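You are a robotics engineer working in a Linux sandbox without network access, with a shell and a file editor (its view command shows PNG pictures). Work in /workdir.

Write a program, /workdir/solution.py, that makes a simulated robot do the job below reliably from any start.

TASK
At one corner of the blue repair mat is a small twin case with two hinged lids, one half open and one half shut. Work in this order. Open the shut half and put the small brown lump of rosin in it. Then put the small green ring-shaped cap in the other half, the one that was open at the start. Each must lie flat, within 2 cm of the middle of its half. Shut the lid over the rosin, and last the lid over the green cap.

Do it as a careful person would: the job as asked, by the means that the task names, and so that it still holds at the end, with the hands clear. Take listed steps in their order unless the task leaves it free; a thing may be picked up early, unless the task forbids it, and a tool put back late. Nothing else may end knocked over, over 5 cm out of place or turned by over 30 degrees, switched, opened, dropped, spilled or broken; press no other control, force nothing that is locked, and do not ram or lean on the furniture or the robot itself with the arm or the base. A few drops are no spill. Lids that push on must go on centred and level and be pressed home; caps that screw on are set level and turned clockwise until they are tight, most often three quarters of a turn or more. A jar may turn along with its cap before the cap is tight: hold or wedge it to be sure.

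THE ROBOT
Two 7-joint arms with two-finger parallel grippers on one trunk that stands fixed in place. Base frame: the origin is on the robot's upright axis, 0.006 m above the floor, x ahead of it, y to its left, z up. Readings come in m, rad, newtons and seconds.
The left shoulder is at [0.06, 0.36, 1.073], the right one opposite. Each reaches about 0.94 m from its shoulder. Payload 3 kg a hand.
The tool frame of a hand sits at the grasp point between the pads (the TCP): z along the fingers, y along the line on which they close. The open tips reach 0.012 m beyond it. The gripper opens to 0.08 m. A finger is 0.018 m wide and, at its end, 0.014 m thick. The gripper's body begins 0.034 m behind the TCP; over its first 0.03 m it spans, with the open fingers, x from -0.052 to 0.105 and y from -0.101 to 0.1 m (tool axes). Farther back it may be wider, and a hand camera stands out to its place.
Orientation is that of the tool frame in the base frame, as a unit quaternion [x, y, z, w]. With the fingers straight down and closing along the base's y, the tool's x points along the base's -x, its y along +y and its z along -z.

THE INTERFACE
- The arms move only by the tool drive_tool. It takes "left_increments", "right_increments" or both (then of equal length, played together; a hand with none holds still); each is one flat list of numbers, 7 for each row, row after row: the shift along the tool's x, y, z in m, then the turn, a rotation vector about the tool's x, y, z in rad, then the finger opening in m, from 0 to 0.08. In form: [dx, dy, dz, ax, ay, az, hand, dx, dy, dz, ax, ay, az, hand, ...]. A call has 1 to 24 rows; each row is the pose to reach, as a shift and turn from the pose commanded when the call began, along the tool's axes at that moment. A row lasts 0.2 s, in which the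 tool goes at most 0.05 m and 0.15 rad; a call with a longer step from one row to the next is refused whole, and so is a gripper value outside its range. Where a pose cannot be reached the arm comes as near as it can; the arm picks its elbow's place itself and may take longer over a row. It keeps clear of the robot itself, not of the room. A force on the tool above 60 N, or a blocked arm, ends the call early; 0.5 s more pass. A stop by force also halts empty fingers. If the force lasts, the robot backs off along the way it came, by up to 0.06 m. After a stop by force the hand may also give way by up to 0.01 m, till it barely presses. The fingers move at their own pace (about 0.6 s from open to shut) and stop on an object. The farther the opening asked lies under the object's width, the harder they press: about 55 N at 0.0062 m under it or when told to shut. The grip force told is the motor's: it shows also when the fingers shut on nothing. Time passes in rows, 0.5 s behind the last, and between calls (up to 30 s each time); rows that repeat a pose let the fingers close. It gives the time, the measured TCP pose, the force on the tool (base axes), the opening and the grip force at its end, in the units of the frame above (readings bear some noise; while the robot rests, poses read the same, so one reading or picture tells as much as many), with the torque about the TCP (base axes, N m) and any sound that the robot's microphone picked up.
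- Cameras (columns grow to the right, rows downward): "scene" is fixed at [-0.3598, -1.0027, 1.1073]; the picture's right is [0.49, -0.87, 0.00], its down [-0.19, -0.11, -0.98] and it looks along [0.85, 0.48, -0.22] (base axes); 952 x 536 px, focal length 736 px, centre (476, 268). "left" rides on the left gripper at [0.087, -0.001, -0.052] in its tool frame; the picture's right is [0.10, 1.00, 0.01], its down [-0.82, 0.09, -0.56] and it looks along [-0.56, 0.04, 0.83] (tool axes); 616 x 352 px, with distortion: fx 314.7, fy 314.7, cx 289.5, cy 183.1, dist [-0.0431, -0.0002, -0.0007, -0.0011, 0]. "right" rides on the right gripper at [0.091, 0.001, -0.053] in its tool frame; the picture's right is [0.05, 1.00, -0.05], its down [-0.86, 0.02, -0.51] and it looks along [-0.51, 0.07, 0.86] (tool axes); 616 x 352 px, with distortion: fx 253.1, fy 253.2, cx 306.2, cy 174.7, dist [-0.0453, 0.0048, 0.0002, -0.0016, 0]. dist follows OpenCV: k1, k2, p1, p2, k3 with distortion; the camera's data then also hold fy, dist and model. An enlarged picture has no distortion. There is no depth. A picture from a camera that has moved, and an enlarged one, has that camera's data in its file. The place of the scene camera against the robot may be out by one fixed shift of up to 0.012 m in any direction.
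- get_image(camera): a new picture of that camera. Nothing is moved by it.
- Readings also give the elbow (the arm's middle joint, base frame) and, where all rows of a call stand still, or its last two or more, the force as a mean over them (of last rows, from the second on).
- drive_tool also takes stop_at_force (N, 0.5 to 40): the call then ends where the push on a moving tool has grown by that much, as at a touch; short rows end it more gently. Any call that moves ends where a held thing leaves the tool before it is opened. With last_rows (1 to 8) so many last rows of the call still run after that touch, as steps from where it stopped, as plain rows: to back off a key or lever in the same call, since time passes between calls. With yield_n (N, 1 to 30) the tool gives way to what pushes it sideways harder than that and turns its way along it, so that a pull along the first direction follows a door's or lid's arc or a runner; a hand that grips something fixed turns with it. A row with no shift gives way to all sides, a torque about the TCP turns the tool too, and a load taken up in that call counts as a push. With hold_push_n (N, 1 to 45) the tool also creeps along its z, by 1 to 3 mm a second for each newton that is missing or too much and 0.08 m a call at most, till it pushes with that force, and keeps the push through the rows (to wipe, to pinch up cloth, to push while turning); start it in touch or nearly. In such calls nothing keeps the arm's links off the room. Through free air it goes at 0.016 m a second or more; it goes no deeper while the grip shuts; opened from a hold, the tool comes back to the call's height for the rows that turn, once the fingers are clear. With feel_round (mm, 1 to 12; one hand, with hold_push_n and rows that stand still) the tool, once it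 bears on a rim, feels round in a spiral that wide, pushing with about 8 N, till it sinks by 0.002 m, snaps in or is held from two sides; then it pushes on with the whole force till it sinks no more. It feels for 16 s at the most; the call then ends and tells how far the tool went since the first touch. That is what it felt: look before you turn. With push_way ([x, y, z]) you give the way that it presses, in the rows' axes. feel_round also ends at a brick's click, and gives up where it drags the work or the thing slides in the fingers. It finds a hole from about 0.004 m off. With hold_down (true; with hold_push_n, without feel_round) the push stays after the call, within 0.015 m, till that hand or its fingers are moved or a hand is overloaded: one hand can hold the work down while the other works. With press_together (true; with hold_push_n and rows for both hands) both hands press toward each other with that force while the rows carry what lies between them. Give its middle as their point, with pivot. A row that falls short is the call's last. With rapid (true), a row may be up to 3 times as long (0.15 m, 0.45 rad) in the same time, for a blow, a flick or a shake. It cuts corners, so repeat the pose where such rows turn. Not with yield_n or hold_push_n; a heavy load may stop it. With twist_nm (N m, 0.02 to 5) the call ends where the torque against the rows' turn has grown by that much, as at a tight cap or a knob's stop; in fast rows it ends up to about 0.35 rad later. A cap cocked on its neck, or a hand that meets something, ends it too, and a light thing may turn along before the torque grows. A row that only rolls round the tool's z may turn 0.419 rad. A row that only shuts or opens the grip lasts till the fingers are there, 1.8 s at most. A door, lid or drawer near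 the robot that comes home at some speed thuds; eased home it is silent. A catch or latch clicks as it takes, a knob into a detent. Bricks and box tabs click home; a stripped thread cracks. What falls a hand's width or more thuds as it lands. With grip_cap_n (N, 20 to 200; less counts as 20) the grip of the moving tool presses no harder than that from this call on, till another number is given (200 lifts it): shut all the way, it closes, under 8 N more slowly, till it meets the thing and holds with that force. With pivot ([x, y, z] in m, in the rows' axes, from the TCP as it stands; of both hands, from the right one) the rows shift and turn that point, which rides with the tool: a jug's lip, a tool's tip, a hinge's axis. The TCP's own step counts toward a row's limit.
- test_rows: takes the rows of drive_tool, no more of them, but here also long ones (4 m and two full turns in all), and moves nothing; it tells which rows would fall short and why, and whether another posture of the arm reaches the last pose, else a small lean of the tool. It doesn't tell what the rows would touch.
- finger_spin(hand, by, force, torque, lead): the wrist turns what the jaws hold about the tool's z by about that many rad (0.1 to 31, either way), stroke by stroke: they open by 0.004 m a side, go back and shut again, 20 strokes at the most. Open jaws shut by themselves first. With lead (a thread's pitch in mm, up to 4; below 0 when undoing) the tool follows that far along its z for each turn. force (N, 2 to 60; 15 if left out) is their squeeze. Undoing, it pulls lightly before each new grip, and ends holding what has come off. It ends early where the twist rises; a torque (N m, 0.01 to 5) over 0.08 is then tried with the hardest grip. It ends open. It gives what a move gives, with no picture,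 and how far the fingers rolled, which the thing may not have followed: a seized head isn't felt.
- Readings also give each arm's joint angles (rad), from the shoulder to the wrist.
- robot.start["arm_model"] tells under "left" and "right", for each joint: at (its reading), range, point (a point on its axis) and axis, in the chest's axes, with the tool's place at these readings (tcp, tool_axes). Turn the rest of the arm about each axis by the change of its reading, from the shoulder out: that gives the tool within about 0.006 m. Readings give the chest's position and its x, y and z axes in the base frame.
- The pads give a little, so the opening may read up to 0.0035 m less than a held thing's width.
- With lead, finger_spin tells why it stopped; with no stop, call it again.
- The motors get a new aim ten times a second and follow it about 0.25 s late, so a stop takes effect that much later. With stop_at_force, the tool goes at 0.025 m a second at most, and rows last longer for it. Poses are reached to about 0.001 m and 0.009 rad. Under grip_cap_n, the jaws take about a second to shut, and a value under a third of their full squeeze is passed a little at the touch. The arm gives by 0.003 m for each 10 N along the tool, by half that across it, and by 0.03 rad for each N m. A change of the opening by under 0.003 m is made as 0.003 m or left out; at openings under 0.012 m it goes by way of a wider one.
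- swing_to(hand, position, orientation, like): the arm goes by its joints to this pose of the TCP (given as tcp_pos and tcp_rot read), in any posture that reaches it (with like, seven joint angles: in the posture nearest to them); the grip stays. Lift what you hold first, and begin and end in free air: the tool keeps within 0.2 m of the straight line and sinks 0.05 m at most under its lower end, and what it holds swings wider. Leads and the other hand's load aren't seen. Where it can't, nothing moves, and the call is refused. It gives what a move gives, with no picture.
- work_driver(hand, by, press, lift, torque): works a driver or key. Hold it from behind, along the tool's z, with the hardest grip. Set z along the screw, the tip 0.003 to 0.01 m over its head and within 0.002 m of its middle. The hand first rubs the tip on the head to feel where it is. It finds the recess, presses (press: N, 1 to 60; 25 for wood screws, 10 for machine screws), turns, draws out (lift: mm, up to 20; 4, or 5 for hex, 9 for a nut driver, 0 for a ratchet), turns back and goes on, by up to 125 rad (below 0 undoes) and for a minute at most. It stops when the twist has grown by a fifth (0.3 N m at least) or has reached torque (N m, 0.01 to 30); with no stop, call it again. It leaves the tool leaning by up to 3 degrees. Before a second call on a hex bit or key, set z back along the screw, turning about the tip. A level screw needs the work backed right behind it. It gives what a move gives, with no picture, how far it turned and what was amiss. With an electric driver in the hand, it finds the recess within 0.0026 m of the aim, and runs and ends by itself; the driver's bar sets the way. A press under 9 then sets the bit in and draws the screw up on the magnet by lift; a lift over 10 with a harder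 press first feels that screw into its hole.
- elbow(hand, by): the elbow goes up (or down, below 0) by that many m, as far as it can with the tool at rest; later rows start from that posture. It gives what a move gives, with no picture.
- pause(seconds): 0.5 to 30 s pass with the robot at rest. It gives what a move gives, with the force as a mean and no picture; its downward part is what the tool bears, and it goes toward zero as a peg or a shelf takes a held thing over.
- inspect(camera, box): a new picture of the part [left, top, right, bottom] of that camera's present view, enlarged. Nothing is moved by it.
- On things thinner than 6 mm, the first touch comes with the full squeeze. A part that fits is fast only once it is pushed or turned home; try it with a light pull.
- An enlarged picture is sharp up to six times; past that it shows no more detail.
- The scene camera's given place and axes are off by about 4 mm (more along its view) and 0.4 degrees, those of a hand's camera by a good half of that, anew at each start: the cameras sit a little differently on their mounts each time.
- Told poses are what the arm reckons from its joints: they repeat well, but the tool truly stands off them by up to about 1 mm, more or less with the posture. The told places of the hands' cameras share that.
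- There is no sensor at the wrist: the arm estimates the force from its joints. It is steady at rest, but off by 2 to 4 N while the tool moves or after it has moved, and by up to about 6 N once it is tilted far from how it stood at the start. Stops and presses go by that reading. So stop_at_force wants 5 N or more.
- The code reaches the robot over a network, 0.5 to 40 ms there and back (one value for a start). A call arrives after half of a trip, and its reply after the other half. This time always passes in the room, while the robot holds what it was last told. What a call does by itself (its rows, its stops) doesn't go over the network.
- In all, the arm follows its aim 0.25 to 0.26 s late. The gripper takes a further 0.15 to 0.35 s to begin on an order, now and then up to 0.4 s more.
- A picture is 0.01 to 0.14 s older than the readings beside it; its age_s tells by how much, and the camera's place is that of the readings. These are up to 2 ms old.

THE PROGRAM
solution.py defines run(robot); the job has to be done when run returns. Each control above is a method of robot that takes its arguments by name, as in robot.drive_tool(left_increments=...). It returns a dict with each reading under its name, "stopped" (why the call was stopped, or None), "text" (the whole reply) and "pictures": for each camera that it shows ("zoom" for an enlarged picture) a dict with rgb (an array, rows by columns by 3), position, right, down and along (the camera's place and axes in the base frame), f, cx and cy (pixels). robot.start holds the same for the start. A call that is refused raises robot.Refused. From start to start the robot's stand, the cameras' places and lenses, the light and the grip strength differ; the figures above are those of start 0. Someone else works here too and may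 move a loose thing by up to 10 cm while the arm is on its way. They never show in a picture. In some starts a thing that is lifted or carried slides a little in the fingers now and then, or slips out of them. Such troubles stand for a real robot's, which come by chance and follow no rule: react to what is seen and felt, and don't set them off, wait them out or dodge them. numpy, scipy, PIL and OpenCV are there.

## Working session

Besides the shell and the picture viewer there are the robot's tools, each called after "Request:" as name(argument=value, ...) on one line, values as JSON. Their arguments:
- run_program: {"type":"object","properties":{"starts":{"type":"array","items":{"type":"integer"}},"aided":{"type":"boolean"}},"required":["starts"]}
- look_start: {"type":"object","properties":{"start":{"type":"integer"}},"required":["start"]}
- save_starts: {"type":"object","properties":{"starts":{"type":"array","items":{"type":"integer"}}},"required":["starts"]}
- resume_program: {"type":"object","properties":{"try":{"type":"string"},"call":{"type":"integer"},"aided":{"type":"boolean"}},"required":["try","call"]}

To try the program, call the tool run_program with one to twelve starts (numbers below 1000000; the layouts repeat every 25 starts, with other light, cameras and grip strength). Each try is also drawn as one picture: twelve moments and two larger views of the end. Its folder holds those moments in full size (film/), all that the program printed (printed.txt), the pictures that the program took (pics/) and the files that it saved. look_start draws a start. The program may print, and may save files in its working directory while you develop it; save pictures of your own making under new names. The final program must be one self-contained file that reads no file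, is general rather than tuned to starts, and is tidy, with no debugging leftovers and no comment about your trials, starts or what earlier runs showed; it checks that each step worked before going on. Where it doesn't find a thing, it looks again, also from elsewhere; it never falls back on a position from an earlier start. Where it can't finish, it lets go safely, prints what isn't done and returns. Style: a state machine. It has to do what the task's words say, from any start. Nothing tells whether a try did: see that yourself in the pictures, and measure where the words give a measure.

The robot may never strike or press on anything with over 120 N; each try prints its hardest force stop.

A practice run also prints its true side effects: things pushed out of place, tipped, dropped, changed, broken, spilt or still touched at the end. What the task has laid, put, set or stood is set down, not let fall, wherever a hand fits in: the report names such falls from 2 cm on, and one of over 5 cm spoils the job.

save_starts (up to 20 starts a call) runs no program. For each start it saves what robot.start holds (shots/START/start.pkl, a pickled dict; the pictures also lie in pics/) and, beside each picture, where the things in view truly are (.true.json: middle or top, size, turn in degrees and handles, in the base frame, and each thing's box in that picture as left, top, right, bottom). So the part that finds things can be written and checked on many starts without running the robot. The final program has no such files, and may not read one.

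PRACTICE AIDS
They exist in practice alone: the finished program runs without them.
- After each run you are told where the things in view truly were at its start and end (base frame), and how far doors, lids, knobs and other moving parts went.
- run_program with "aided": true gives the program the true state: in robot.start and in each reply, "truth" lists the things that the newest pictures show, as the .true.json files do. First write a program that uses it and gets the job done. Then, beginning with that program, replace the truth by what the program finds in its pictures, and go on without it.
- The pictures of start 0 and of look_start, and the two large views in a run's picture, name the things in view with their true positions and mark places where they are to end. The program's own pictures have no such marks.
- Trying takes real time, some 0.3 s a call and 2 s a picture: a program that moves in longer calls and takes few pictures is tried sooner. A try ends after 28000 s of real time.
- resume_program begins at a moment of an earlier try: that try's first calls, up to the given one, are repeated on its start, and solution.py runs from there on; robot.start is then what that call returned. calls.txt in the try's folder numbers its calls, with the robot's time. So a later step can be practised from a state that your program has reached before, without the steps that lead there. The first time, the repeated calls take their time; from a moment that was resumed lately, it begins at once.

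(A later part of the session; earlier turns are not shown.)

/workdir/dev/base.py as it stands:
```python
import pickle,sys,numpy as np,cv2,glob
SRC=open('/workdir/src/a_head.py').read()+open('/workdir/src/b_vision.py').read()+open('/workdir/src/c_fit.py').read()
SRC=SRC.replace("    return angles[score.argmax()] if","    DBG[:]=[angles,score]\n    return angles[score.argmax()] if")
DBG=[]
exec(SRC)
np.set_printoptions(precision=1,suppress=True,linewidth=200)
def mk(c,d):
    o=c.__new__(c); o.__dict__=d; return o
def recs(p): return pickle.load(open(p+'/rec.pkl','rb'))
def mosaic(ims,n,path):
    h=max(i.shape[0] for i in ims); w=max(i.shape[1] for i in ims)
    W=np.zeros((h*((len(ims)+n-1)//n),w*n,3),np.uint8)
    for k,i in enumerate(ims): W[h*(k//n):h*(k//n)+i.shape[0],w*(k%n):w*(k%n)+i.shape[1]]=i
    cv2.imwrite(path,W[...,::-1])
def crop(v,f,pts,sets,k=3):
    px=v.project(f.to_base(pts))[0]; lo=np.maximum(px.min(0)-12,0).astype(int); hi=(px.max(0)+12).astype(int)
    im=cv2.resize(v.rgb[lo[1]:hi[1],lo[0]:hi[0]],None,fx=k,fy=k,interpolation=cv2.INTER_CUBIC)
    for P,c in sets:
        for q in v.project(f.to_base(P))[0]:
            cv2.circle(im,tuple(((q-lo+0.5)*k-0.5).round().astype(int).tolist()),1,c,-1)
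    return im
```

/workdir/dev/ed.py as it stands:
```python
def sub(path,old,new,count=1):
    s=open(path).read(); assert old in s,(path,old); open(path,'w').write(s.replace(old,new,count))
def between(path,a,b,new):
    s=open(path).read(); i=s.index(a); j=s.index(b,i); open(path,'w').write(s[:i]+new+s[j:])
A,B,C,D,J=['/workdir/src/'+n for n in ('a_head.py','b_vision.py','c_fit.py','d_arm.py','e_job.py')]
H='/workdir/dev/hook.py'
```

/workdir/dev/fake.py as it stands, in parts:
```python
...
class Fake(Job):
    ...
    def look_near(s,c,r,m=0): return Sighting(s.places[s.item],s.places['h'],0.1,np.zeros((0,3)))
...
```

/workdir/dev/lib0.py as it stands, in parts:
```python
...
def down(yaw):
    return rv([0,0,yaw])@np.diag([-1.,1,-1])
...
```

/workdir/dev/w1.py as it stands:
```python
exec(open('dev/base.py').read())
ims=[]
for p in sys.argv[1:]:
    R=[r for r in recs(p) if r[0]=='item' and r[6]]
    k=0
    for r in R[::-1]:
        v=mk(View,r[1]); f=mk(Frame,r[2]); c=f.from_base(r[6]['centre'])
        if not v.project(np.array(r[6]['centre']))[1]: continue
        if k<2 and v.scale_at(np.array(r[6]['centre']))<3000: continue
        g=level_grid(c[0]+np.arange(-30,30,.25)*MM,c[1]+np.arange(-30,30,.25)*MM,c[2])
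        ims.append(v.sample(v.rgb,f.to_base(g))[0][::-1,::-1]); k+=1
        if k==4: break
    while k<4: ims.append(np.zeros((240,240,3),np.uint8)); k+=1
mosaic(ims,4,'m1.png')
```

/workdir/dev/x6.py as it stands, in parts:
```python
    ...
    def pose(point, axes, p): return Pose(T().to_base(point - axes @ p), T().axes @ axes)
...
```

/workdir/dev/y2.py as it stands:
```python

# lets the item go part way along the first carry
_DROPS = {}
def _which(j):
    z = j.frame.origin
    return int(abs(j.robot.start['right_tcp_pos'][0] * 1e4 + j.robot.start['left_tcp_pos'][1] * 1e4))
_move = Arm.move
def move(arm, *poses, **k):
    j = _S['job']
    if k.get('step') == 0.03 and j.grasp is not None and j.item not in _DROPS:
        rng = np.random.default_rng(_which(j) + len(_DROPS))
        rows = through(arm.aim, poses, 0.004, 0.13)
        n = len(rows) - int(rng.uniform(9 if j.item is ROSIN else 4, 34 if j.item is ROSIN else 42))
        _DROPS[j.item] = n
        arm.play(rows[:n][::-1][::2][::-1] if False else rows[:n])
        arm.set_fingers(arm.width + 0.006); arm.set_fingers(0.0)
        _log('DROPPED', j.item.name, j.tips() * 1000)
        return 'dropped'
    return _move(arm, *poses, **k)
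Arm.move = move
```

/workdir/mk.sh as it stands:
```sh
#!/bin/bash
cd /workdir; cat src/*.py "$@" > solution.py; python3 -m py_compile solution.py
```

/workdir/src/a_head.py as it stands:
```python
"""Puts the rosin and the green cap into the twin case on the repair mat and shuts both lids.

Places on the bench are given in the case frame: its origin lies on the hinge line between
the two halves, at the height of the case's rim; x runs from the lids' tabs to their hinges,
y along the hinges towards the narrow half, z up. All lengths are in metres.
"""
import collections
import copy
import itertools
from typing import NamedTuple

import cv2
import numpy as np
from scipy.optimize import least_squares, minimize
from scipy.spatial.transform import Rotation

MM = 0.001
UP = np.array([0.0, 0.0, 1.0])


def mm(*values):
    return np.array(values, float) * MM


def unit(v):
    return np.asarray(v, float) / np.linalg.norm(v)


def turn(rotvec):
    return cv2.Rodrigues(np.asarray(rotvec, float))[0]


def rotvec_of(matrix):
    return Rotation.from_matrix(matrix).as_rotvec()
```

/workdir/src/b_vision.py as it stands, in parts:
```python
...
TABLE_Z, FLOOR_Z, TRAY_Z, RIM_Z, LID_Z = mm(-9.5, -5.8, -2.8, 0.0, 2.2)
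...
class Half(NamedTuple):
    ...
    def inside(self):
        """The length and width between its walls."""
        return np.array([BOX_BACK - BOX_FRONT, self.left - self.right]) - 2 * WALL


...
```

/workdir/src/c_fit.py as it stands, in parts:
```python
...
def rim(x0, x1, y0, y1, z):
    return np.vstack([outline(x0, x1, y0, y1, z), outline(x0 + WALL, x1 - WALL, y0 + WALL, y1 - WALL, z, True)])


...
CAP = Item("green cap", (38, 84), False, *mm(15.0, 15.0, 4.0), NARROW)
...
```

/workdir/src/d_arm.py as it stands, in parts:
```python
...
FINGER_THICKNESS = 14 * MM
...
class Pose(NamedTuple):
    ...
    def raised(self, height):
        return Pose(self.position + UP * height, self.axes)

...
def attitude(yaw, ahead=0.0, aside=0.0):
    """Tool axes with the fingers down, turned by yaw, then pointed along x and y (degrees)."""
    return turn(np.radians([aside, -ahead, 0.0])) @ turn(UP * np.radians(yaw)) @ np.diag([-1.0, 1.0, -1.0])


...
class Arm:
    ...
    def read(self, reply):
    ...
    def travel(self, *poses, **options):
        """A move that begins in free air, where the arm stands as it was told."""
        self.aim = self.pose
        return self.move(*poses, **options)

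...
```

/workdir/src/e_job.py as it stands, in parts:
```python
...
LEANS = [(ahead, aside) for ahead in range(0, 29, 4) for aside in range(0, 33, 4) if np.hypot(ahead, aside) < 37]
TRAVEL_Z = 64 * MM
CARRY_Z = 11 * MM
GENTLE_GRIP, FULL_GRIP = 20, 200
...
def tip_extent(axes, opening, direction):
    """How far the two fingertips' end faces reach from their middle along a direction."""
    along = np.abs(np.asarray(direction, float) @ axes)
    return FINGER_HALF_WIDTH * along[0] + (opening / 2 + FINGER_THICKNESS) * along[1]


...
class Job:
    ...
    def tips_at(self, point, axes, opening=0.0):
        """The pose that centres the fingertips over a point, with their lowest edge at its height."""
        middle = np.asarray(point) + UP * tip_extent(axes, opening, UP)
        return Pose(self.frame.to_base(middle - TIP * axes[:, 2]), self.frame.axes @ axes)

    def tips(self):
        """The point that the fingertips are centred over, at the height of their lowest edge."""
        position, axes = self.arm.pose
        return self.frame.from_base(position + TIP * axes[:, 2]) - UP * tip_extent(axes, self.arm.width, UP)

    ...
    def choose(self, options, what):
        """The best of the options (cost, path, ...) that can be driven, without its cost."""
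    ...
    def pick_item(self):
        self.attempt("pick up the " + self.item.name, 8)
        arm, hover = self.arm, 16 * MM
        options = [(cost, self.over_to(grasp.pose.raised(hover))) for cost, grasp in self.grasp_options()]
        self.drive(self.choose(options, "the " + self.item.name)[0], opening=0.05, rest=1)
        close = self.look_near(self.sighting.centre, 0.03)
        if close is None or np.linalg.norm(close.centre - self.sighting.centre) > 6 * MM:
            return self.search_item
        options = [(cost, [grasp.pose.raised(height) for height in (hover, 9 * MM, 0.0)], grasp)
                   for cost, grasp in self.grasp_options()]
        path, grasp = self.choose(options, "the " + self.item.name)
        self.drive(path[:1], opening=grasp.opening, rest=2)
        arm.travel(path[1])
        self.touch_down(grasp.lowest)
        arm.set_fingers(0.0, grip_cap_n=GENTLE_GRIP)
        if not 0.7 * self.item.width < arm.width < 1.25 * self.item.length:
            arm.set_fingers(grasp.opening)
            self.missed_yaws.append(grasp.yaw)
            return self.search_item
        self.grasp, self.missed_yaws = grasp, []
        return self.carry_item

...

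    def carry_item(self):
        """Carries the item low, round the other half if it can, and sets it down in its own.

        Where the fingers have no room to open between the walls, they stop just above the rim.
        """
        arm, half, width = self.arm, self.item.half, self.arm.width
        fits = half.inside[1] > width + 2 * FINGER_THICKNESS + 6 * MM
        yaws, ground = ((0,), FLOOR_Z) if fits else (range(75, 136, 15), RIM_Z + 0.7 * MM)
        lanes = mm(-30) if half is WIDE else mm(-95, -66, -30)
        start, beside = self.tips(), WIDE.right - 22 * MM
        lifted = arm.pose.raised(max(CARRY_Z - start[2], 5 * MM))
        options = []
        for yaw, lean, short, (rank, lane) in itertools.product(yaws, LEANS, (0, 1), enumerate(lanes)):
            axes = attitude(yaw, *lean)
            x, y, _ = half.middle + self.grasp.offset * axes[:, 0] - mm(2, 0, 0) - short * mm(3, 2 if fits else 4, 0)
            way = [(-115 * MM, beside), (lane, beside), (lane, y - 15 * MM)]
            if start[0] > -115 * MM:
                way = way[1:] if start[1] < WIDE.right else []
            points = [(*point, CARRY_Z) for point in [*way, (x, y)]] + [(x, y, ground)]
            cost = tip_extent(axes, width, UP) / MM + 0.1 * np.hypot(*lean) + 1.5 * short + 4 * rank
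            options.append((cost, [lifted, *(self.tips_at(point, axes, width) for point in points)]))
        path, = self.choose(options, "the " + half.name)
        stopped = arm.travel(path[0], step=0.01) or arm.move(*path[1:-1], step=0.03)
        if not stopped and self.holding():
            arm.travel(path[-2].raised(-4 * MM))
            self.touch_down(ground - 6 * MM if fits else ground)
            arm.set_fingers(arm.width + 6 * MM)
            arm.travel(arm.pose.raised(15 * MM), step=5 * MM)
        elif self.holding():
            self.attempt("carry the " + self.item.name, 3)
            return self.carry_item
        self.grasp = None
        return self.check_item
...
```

View /workdir/m1.png

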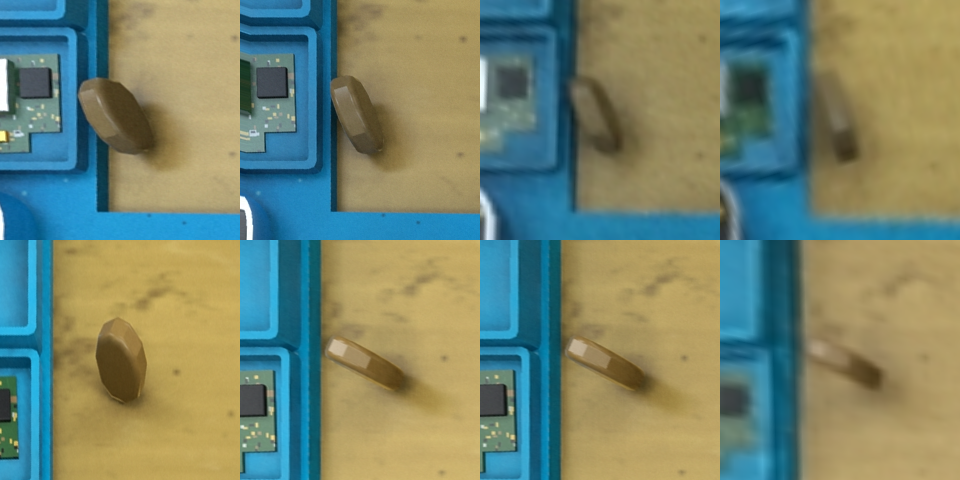

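```bash
cd /workdir && python3 - <<'EOF'
exec(open('dev/ed.py').read())
sub(J,"CARRY_Z = 11 * MM","CARRY_Z = 7.5 * MM")
sub(J,"arm.travel(path[-2].raised(-4 * MM))","arm.travel(path[-2].raised(-2.5 * MM))")
sub('dev/y2.py',"j.item not in _DROPS","j.item not in _DROPS and j.item is CAP")
sub('dev/y2.py',"len(_DROPS))","1)")
EOF
./mk.sh dev/hook.py dev/y2.py
```

```text
(no output)
```

Request:
run_program(starts=[30,52], aided=true)

```text
start 30: the program ran to its end; ended at 215 s after 156 calls; force stops 0; side effects: green ring tipped; picture: runs/033_start30/film.png
truly, at the start (base frame, m): right screw box lid middle [0.82, -0.237, 0.783], turned to -0.0 degrees (shut 0.0, open 110.0); rosin lump middle [0.698, -0.193, 0.779], turned -133.0 degrees; silicone repair mat middle [0.639, -0.249, 0.778], turned -132.0 degrees; green tube cap middle [0.643, -0.151, 0.777], turned -122.0 degrees; left screw box lid middle [0.879, -0.218, 0.804], turned to 110.0 degrees (shut 0.0, open 110.0); alcohol bottle cap middle [0.784, -0.046, 0.952], turned -43.0 degrees; yellow-capped screwdriver middle [0.429, -0.33, 0.78], turned 159.0 degrees; green screwdriver middle [0.461, -0.371, 0.78], turned 162.0 degrees; bamboo toothbrush middle [0.465, -0.36, 0.783], turned -15.0 degrees; nozzle cap middle [0.66, -0.502, 0.889], turned 179.0 degrees; long paper cutting middle [0.433, -0.446, 0.774], its own corners [[0.43, -0.407, 0.772], [0.416, -0.481, 0.776], [0.427, -0.479, 0.775], [0.448, -0.422, 0.773]], 100% lying open; plastic pry sheet middle [0.388, -0.441, 0.776], its own corners [[0.39, -0.408, 0.776], [0.356, -0.441, 0.776], [0.405, -0.482, 0.776], [0.43, -0.443, 0.776]], 100% lying open; curved paper cutting middle [0.346, -0.401, 0.775],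 its own corners [[0.333, -0.39, 0.775], [0.328, -0.393, 0.775], [0.357, -0.419, 0.775], [0.365, -0.406, 0.775]], 100% lying open; old phone battery middle [0.513, -0.272, 0.781], turned -136.0 degrees; mouse wheel middle [0.347, -0.506, 0.794], turned to -0.0 degrees (shut 0.0, open 360.0); laptop's Fn key middle [0.612, -0.548, 0.846], slid to -0.0 (shut 0.0, open 0.002)
truly, at the end (base frame, m): right screw box lid middle [0.841, -0.256, 0.805], turned to 105.3 degrees (shut 0.0, open 110.0); rosin lump middle [0.816, -0.234, 0.779], turned 134.0 degrees; silicone repair mat middle [0.638, -0.249, 0.778], turned -132.0 degrees; green tube cap middle [0.821, -0.187, 0.78], turned -165.0 degrees; left screw box lid middle [0.878, -0.217, 0.804], turned to 110.0 degrees (shut 0.0, open 110.0); alcohol bottle cap middle [0.784, -0.046, 0.952], turned -43.0 degrees; spare logic board middle [0.78, -0.216, 0.777], turned -130.0 degrees; phone back cover middle [0.724, -0.122, 0.779], turned -132.0 degrees; camera module middle [0.792, -0.195, 0.777], turned 57.0 degrees; SIM tray middle [0.723, -0.101, 0.778], turned -144.0 degrees; alcohol bottle middle [0.784, -0.046, 0.862], turned -43.0 degrees; spare charging board middle [0.815, -0.174, 0.777], turned -155.0 degrees; opened phone middle [0.521, -0.264, 0.781], turned -136.0 degrees; board cover plate middle [0.826, -0.15, 0.779], turned -139.0 degrees; old phone battery middle [0.513, -0.271, 0.781], turned -136.0 degrees; toothpick middle [0.63, -0.427, 0.776], turned -47.0 degrees
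truly, parts that move: right screw box lid turns from 0 (shut) to 110 (open) degrees: -0 at the start, -0 to 105.3 on the way, 105.3 at the end; left screw box lid turns from 0 (shut) to 110 (open) degrees: 110 at the start, 110 to 110 on the way, 110 at the end; mouse wheel turns from 0 (shut) to 360 (open) degrees: -0 at the start, -0 to -0 on the way, -0 at the end; laptop's Fn key slides from 0 (shut) to 2 (open) mm: -0 at the start, -0 to -0 on the way, -0 at the end; laptop's Ctrl key slides from 0 (shut) to 2 (open) mm: -0 at the start, -0 to -0 on the way, -0 at the end; left desk drawer slides from 0 (shut) to 310 (open) mm: 0 at the start, 0 to 0 on the way, 0 at the end
Stopped: could not pick up the green cap
Not done: put the green cap in; shut the wide half; shut the narrow half

start 52: the program ran to its end; ended at 244 s after 157 calls; force stops 0; side effects: none; picture: runs/033_start52/film.png
truly, at the start (base frame, m): right screw box lid middle [0.798, -0.33, 0.783], turned to -0.0 degrees (shut 0.0, open 110.0); rosin lump middle [0.677, -0.284, 0.779], turned -134.0 degrees; silicone repair mat middle [0.617, -0.34, 0.779], turned -133.0 degrees; green tube cap middle [0.616, -0.238, 0.778], turned -145.0 degrees; left screw box lid middle [0.856, -0.311, 0.805], turned to 106.0 degrees (shut 0.0, open 110.0); alcohol bottle cap middle [0.767, -0.14, 0.952], turned -40.0 degrees; alcohol bottle middle [0.767, -0.14, 0.863], turned -40.0 degrees; nozzle cap middle [0.635, -0.593, 0.89], turned 178.0 degrees; SIM tray middle [0.704, -0.194, 0.778], turned -145.0 degrees; laptop's Ctrl key middle [0.599, -0.623, 0.846], slid to -0.0 (shut 0.0, open 0.002); bamboo toothbrush middle [0.441, -0.448, 0.783], turned -16.0 degrees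; green screwdriver middle [0.437, -0.459, 0.78], turned 162.0 degrees; laptop's Fn key middle [0.585, -0.638, 0.846], slid to -0.0 (shut 0.0, open 0.002); yellow-capped screwdriver middle [0.405, -0.418, 0.781], turned 158.0 degrees; phone back cover middle [0.704, -0.214, 0.78], turned -133.0 degrees; laptop's Shift key middle [0.604, -0.646, 0.854], slid to -0.0 (shut 0.0, open 0.002)
truly, at the end (base frame, m): right screw box lid middle [0.819, -0.35, 0.805], turned to 106.0 degrees (shut 0.0, open 110.0); rosin lump middle [0.796, -0.327, 0.779], turned 135.0 degrees; silicone repair mat middle [0.616, -0.34, 0.779], turned -133.0 degrees; green tube cap middle [0.773, -0.246, 0.782], turned -153.0 degrees; left screw box lid middle [0.856, -0.311, 0.805], turned to 106.0 degrees (shut 0.0, open 110.0); alcohol bottle cap middle [0.767, -0.14, 0.952], turned -40.0 degrees; phone back cover middle [0.698, -0.223, 0.78], turned -128.0 degrees; spare logic board middle [0.759, -0.309, 0.777], turned -131.0 degrees; camera module middle [0.771, -0.289, 0.778], turned 56.0 degrees; SIM tray middle [0.697, -0.202, 0.778], turned -144.0 degrees; alcohol bottle middle [0.767, -0.14, 0.863], turned -40.0 degrees; spare charging board middle [0.794, -0.267, 0.778], turned -156.0 degrees; board cover plate middle [0.805, -0.244, 0.78], turned -140.0 degrees; opened phone middle [0.498, -0.353, 0.781], turned -137.0 degrees; old phone battery middle [0.49, -0.36, 0.781], turned -137.0 degrees; antenna board middle [0.591, -0.519, 0.778], turned -41.0 degrees
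truly, parts that move: right screw box lid turns from 0 (shut) to 110 (open) degrees: -0 at the start, -0 to 106 on the way, 106 at the end; left screw box lid turns from 0 (shut) to 110 (open) degrees: 106 at the start, 106 to 106 on the way, 106 at the end; laptop's Ctrl key slides from 0 (shut) to 2 (open) mm: -0 at the start, -0 to -0 on the way, -0 at the end; laptop's Fn key slides from 0 (shut) to 2 (open) mm: -0 at the start, -0 to -0 on the way, -0 at the end; laptop's Shift key slides from 0 (shut) to 2 (open) mm: -0 at the start, -0 to -0 on the way, -0 at the end; laptop's Home key slides from 0 (shut) to 2 (open) mm: -0 at the start, -0 to -0 on the way, -0 at the end; left desk drawer slides from 0 (shut) to 310 (open) mm: 0 at the start, 0 to 0 on the way, 0 at the end
Stopped: could not pick up the green cap
Not done: put the green cap in; shut the wide half; shut the narrow half
```

```bash
cd /workdir && for s in 30 52; do echo == $s; ./lg 033_start$s DROPPED | sed 's/ q4 [0-9.]*//; s/ M \[[^]]*\]//; s/ F \[[^]]*\]//; s/ lid [0-9.]* (.*)//' | awk '/DROP/{print} /^STATE/{s=$2; n=0} s=="pick_item"{n++; if(n==3&&!m++||n==6||n>6&&/ g[12][0-9]/)print}' | cut -c1-150; done; python3 dev/w1.py runs/033_start{30,52}
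```

```text
== 30
DROPPED green cap [-73.1 16.4 8.]
 item green cap [(([-57.6, 12.9]), 94, 1.35)] true (([-54.9, 10.4, -2.3]), -124, 163)
== 52
DROPPED green cap [-95.1 11.7 7.9]
 item green cap [(([-99.9, 16.1]), 91, 0.49)] true (([-100.4, 10.8, 0.5]), -103, 0)
 t144.4 n6 tips [-98.6 13.5 2.2] att [89.8 0.2 -0.1] w21.8 g0 row 6: touch as 
 t161.5 n5 tips [-96.2 10.4 -0.4] att [135.3 0.2 4.4] w21.8 g0 
```

View /workdir/m1.png

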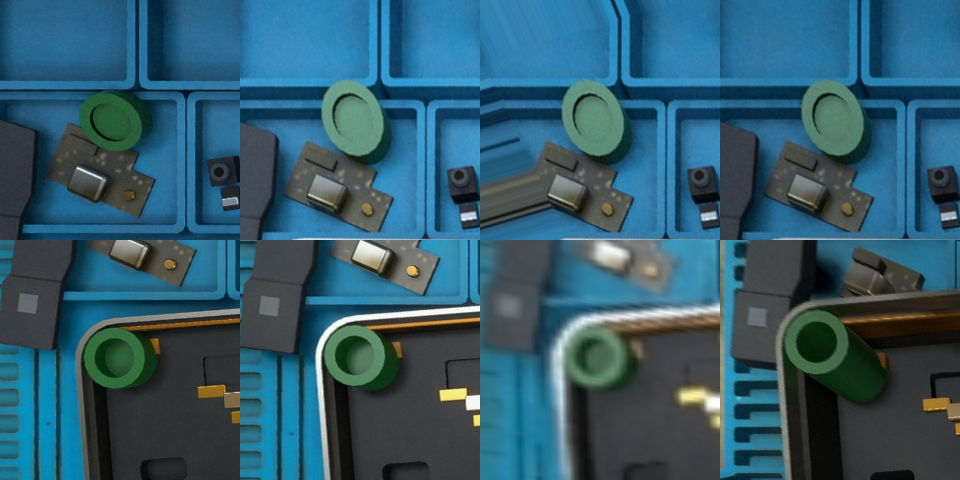

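```bash
cd /workdir && python3 - <<'EOF'
exec(open('dev/ed.py').read())
between(J,'    def carry_item(self):','''        path, = self.choose(options, "the " + half.name)''','''    def carry_item(self):
        """Turns the item over the free mat, carries it low across the trays and sets it down.

        Where the fingers have no room to open between the walls, they stop just above the rim.
        """
        arm, half, width, start = self.arm, self.item.half, self.arm.width, self.tips()
        fits = half.inside[1] > width + 2 * FINGER_THICKNESS + 6 * MM
        yaws, ground = ((0,), FLOOR_Z) if fits else (range(75, 136, 15), RIM_Z + 0.7 * MM)
        lifted = arm.pose.raised(max(CARRY_Z - start[2], 5 * MM))
        turning = FREE_SPOT if start[0] < FREE_SPOT[0] else start[:2]
        options = []
        for yaw, lean, short in itertools.product(yaws, LEANS, (0, 1)):
            axes = attitude(yaw, *lean)
            x, y, _ = half.middle + self.grasp.offset * axes[:, 0] - mm(2, 0, 0) - short * mm(3, 2 if fits else 4, 0)
            points = [(*turning, CARRY_Z), (x, y, CARRY_Z), (x, y, ground)]
            cost = tip_extent(axes, width, UP) / MM + 0.1 * np.hypot(*lean) + 1.5 * short
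            options.append((cost, [lifted, *(self.tips_at(point, axes, width) for point in points)]))
''')
sub(J,"arm.move(*path[1:-1], step=0.03)","arm.move(*path[1:-1], rest=1)")
sub(J,"CARRY_Z = 7.5 * MM\n","CARRY_Z = 7.5 * MM\nFREE_SPOT = mm(-115, -72)\n")
sub(J,"close = self.look_near(self.sighting.centre, 0.03)","close = self.look_near(self.sighting.centre, 0.03, np.inf)")
EOF
./mk.sh dev/hook.py; time OMP_NUM_THREADS=1 python3 dev/fake.py "range(15)" "[0,1,2]" q
```

```text
45 done
real	1m53.260s
user	3m42.073s
sys	0m1.437s
```

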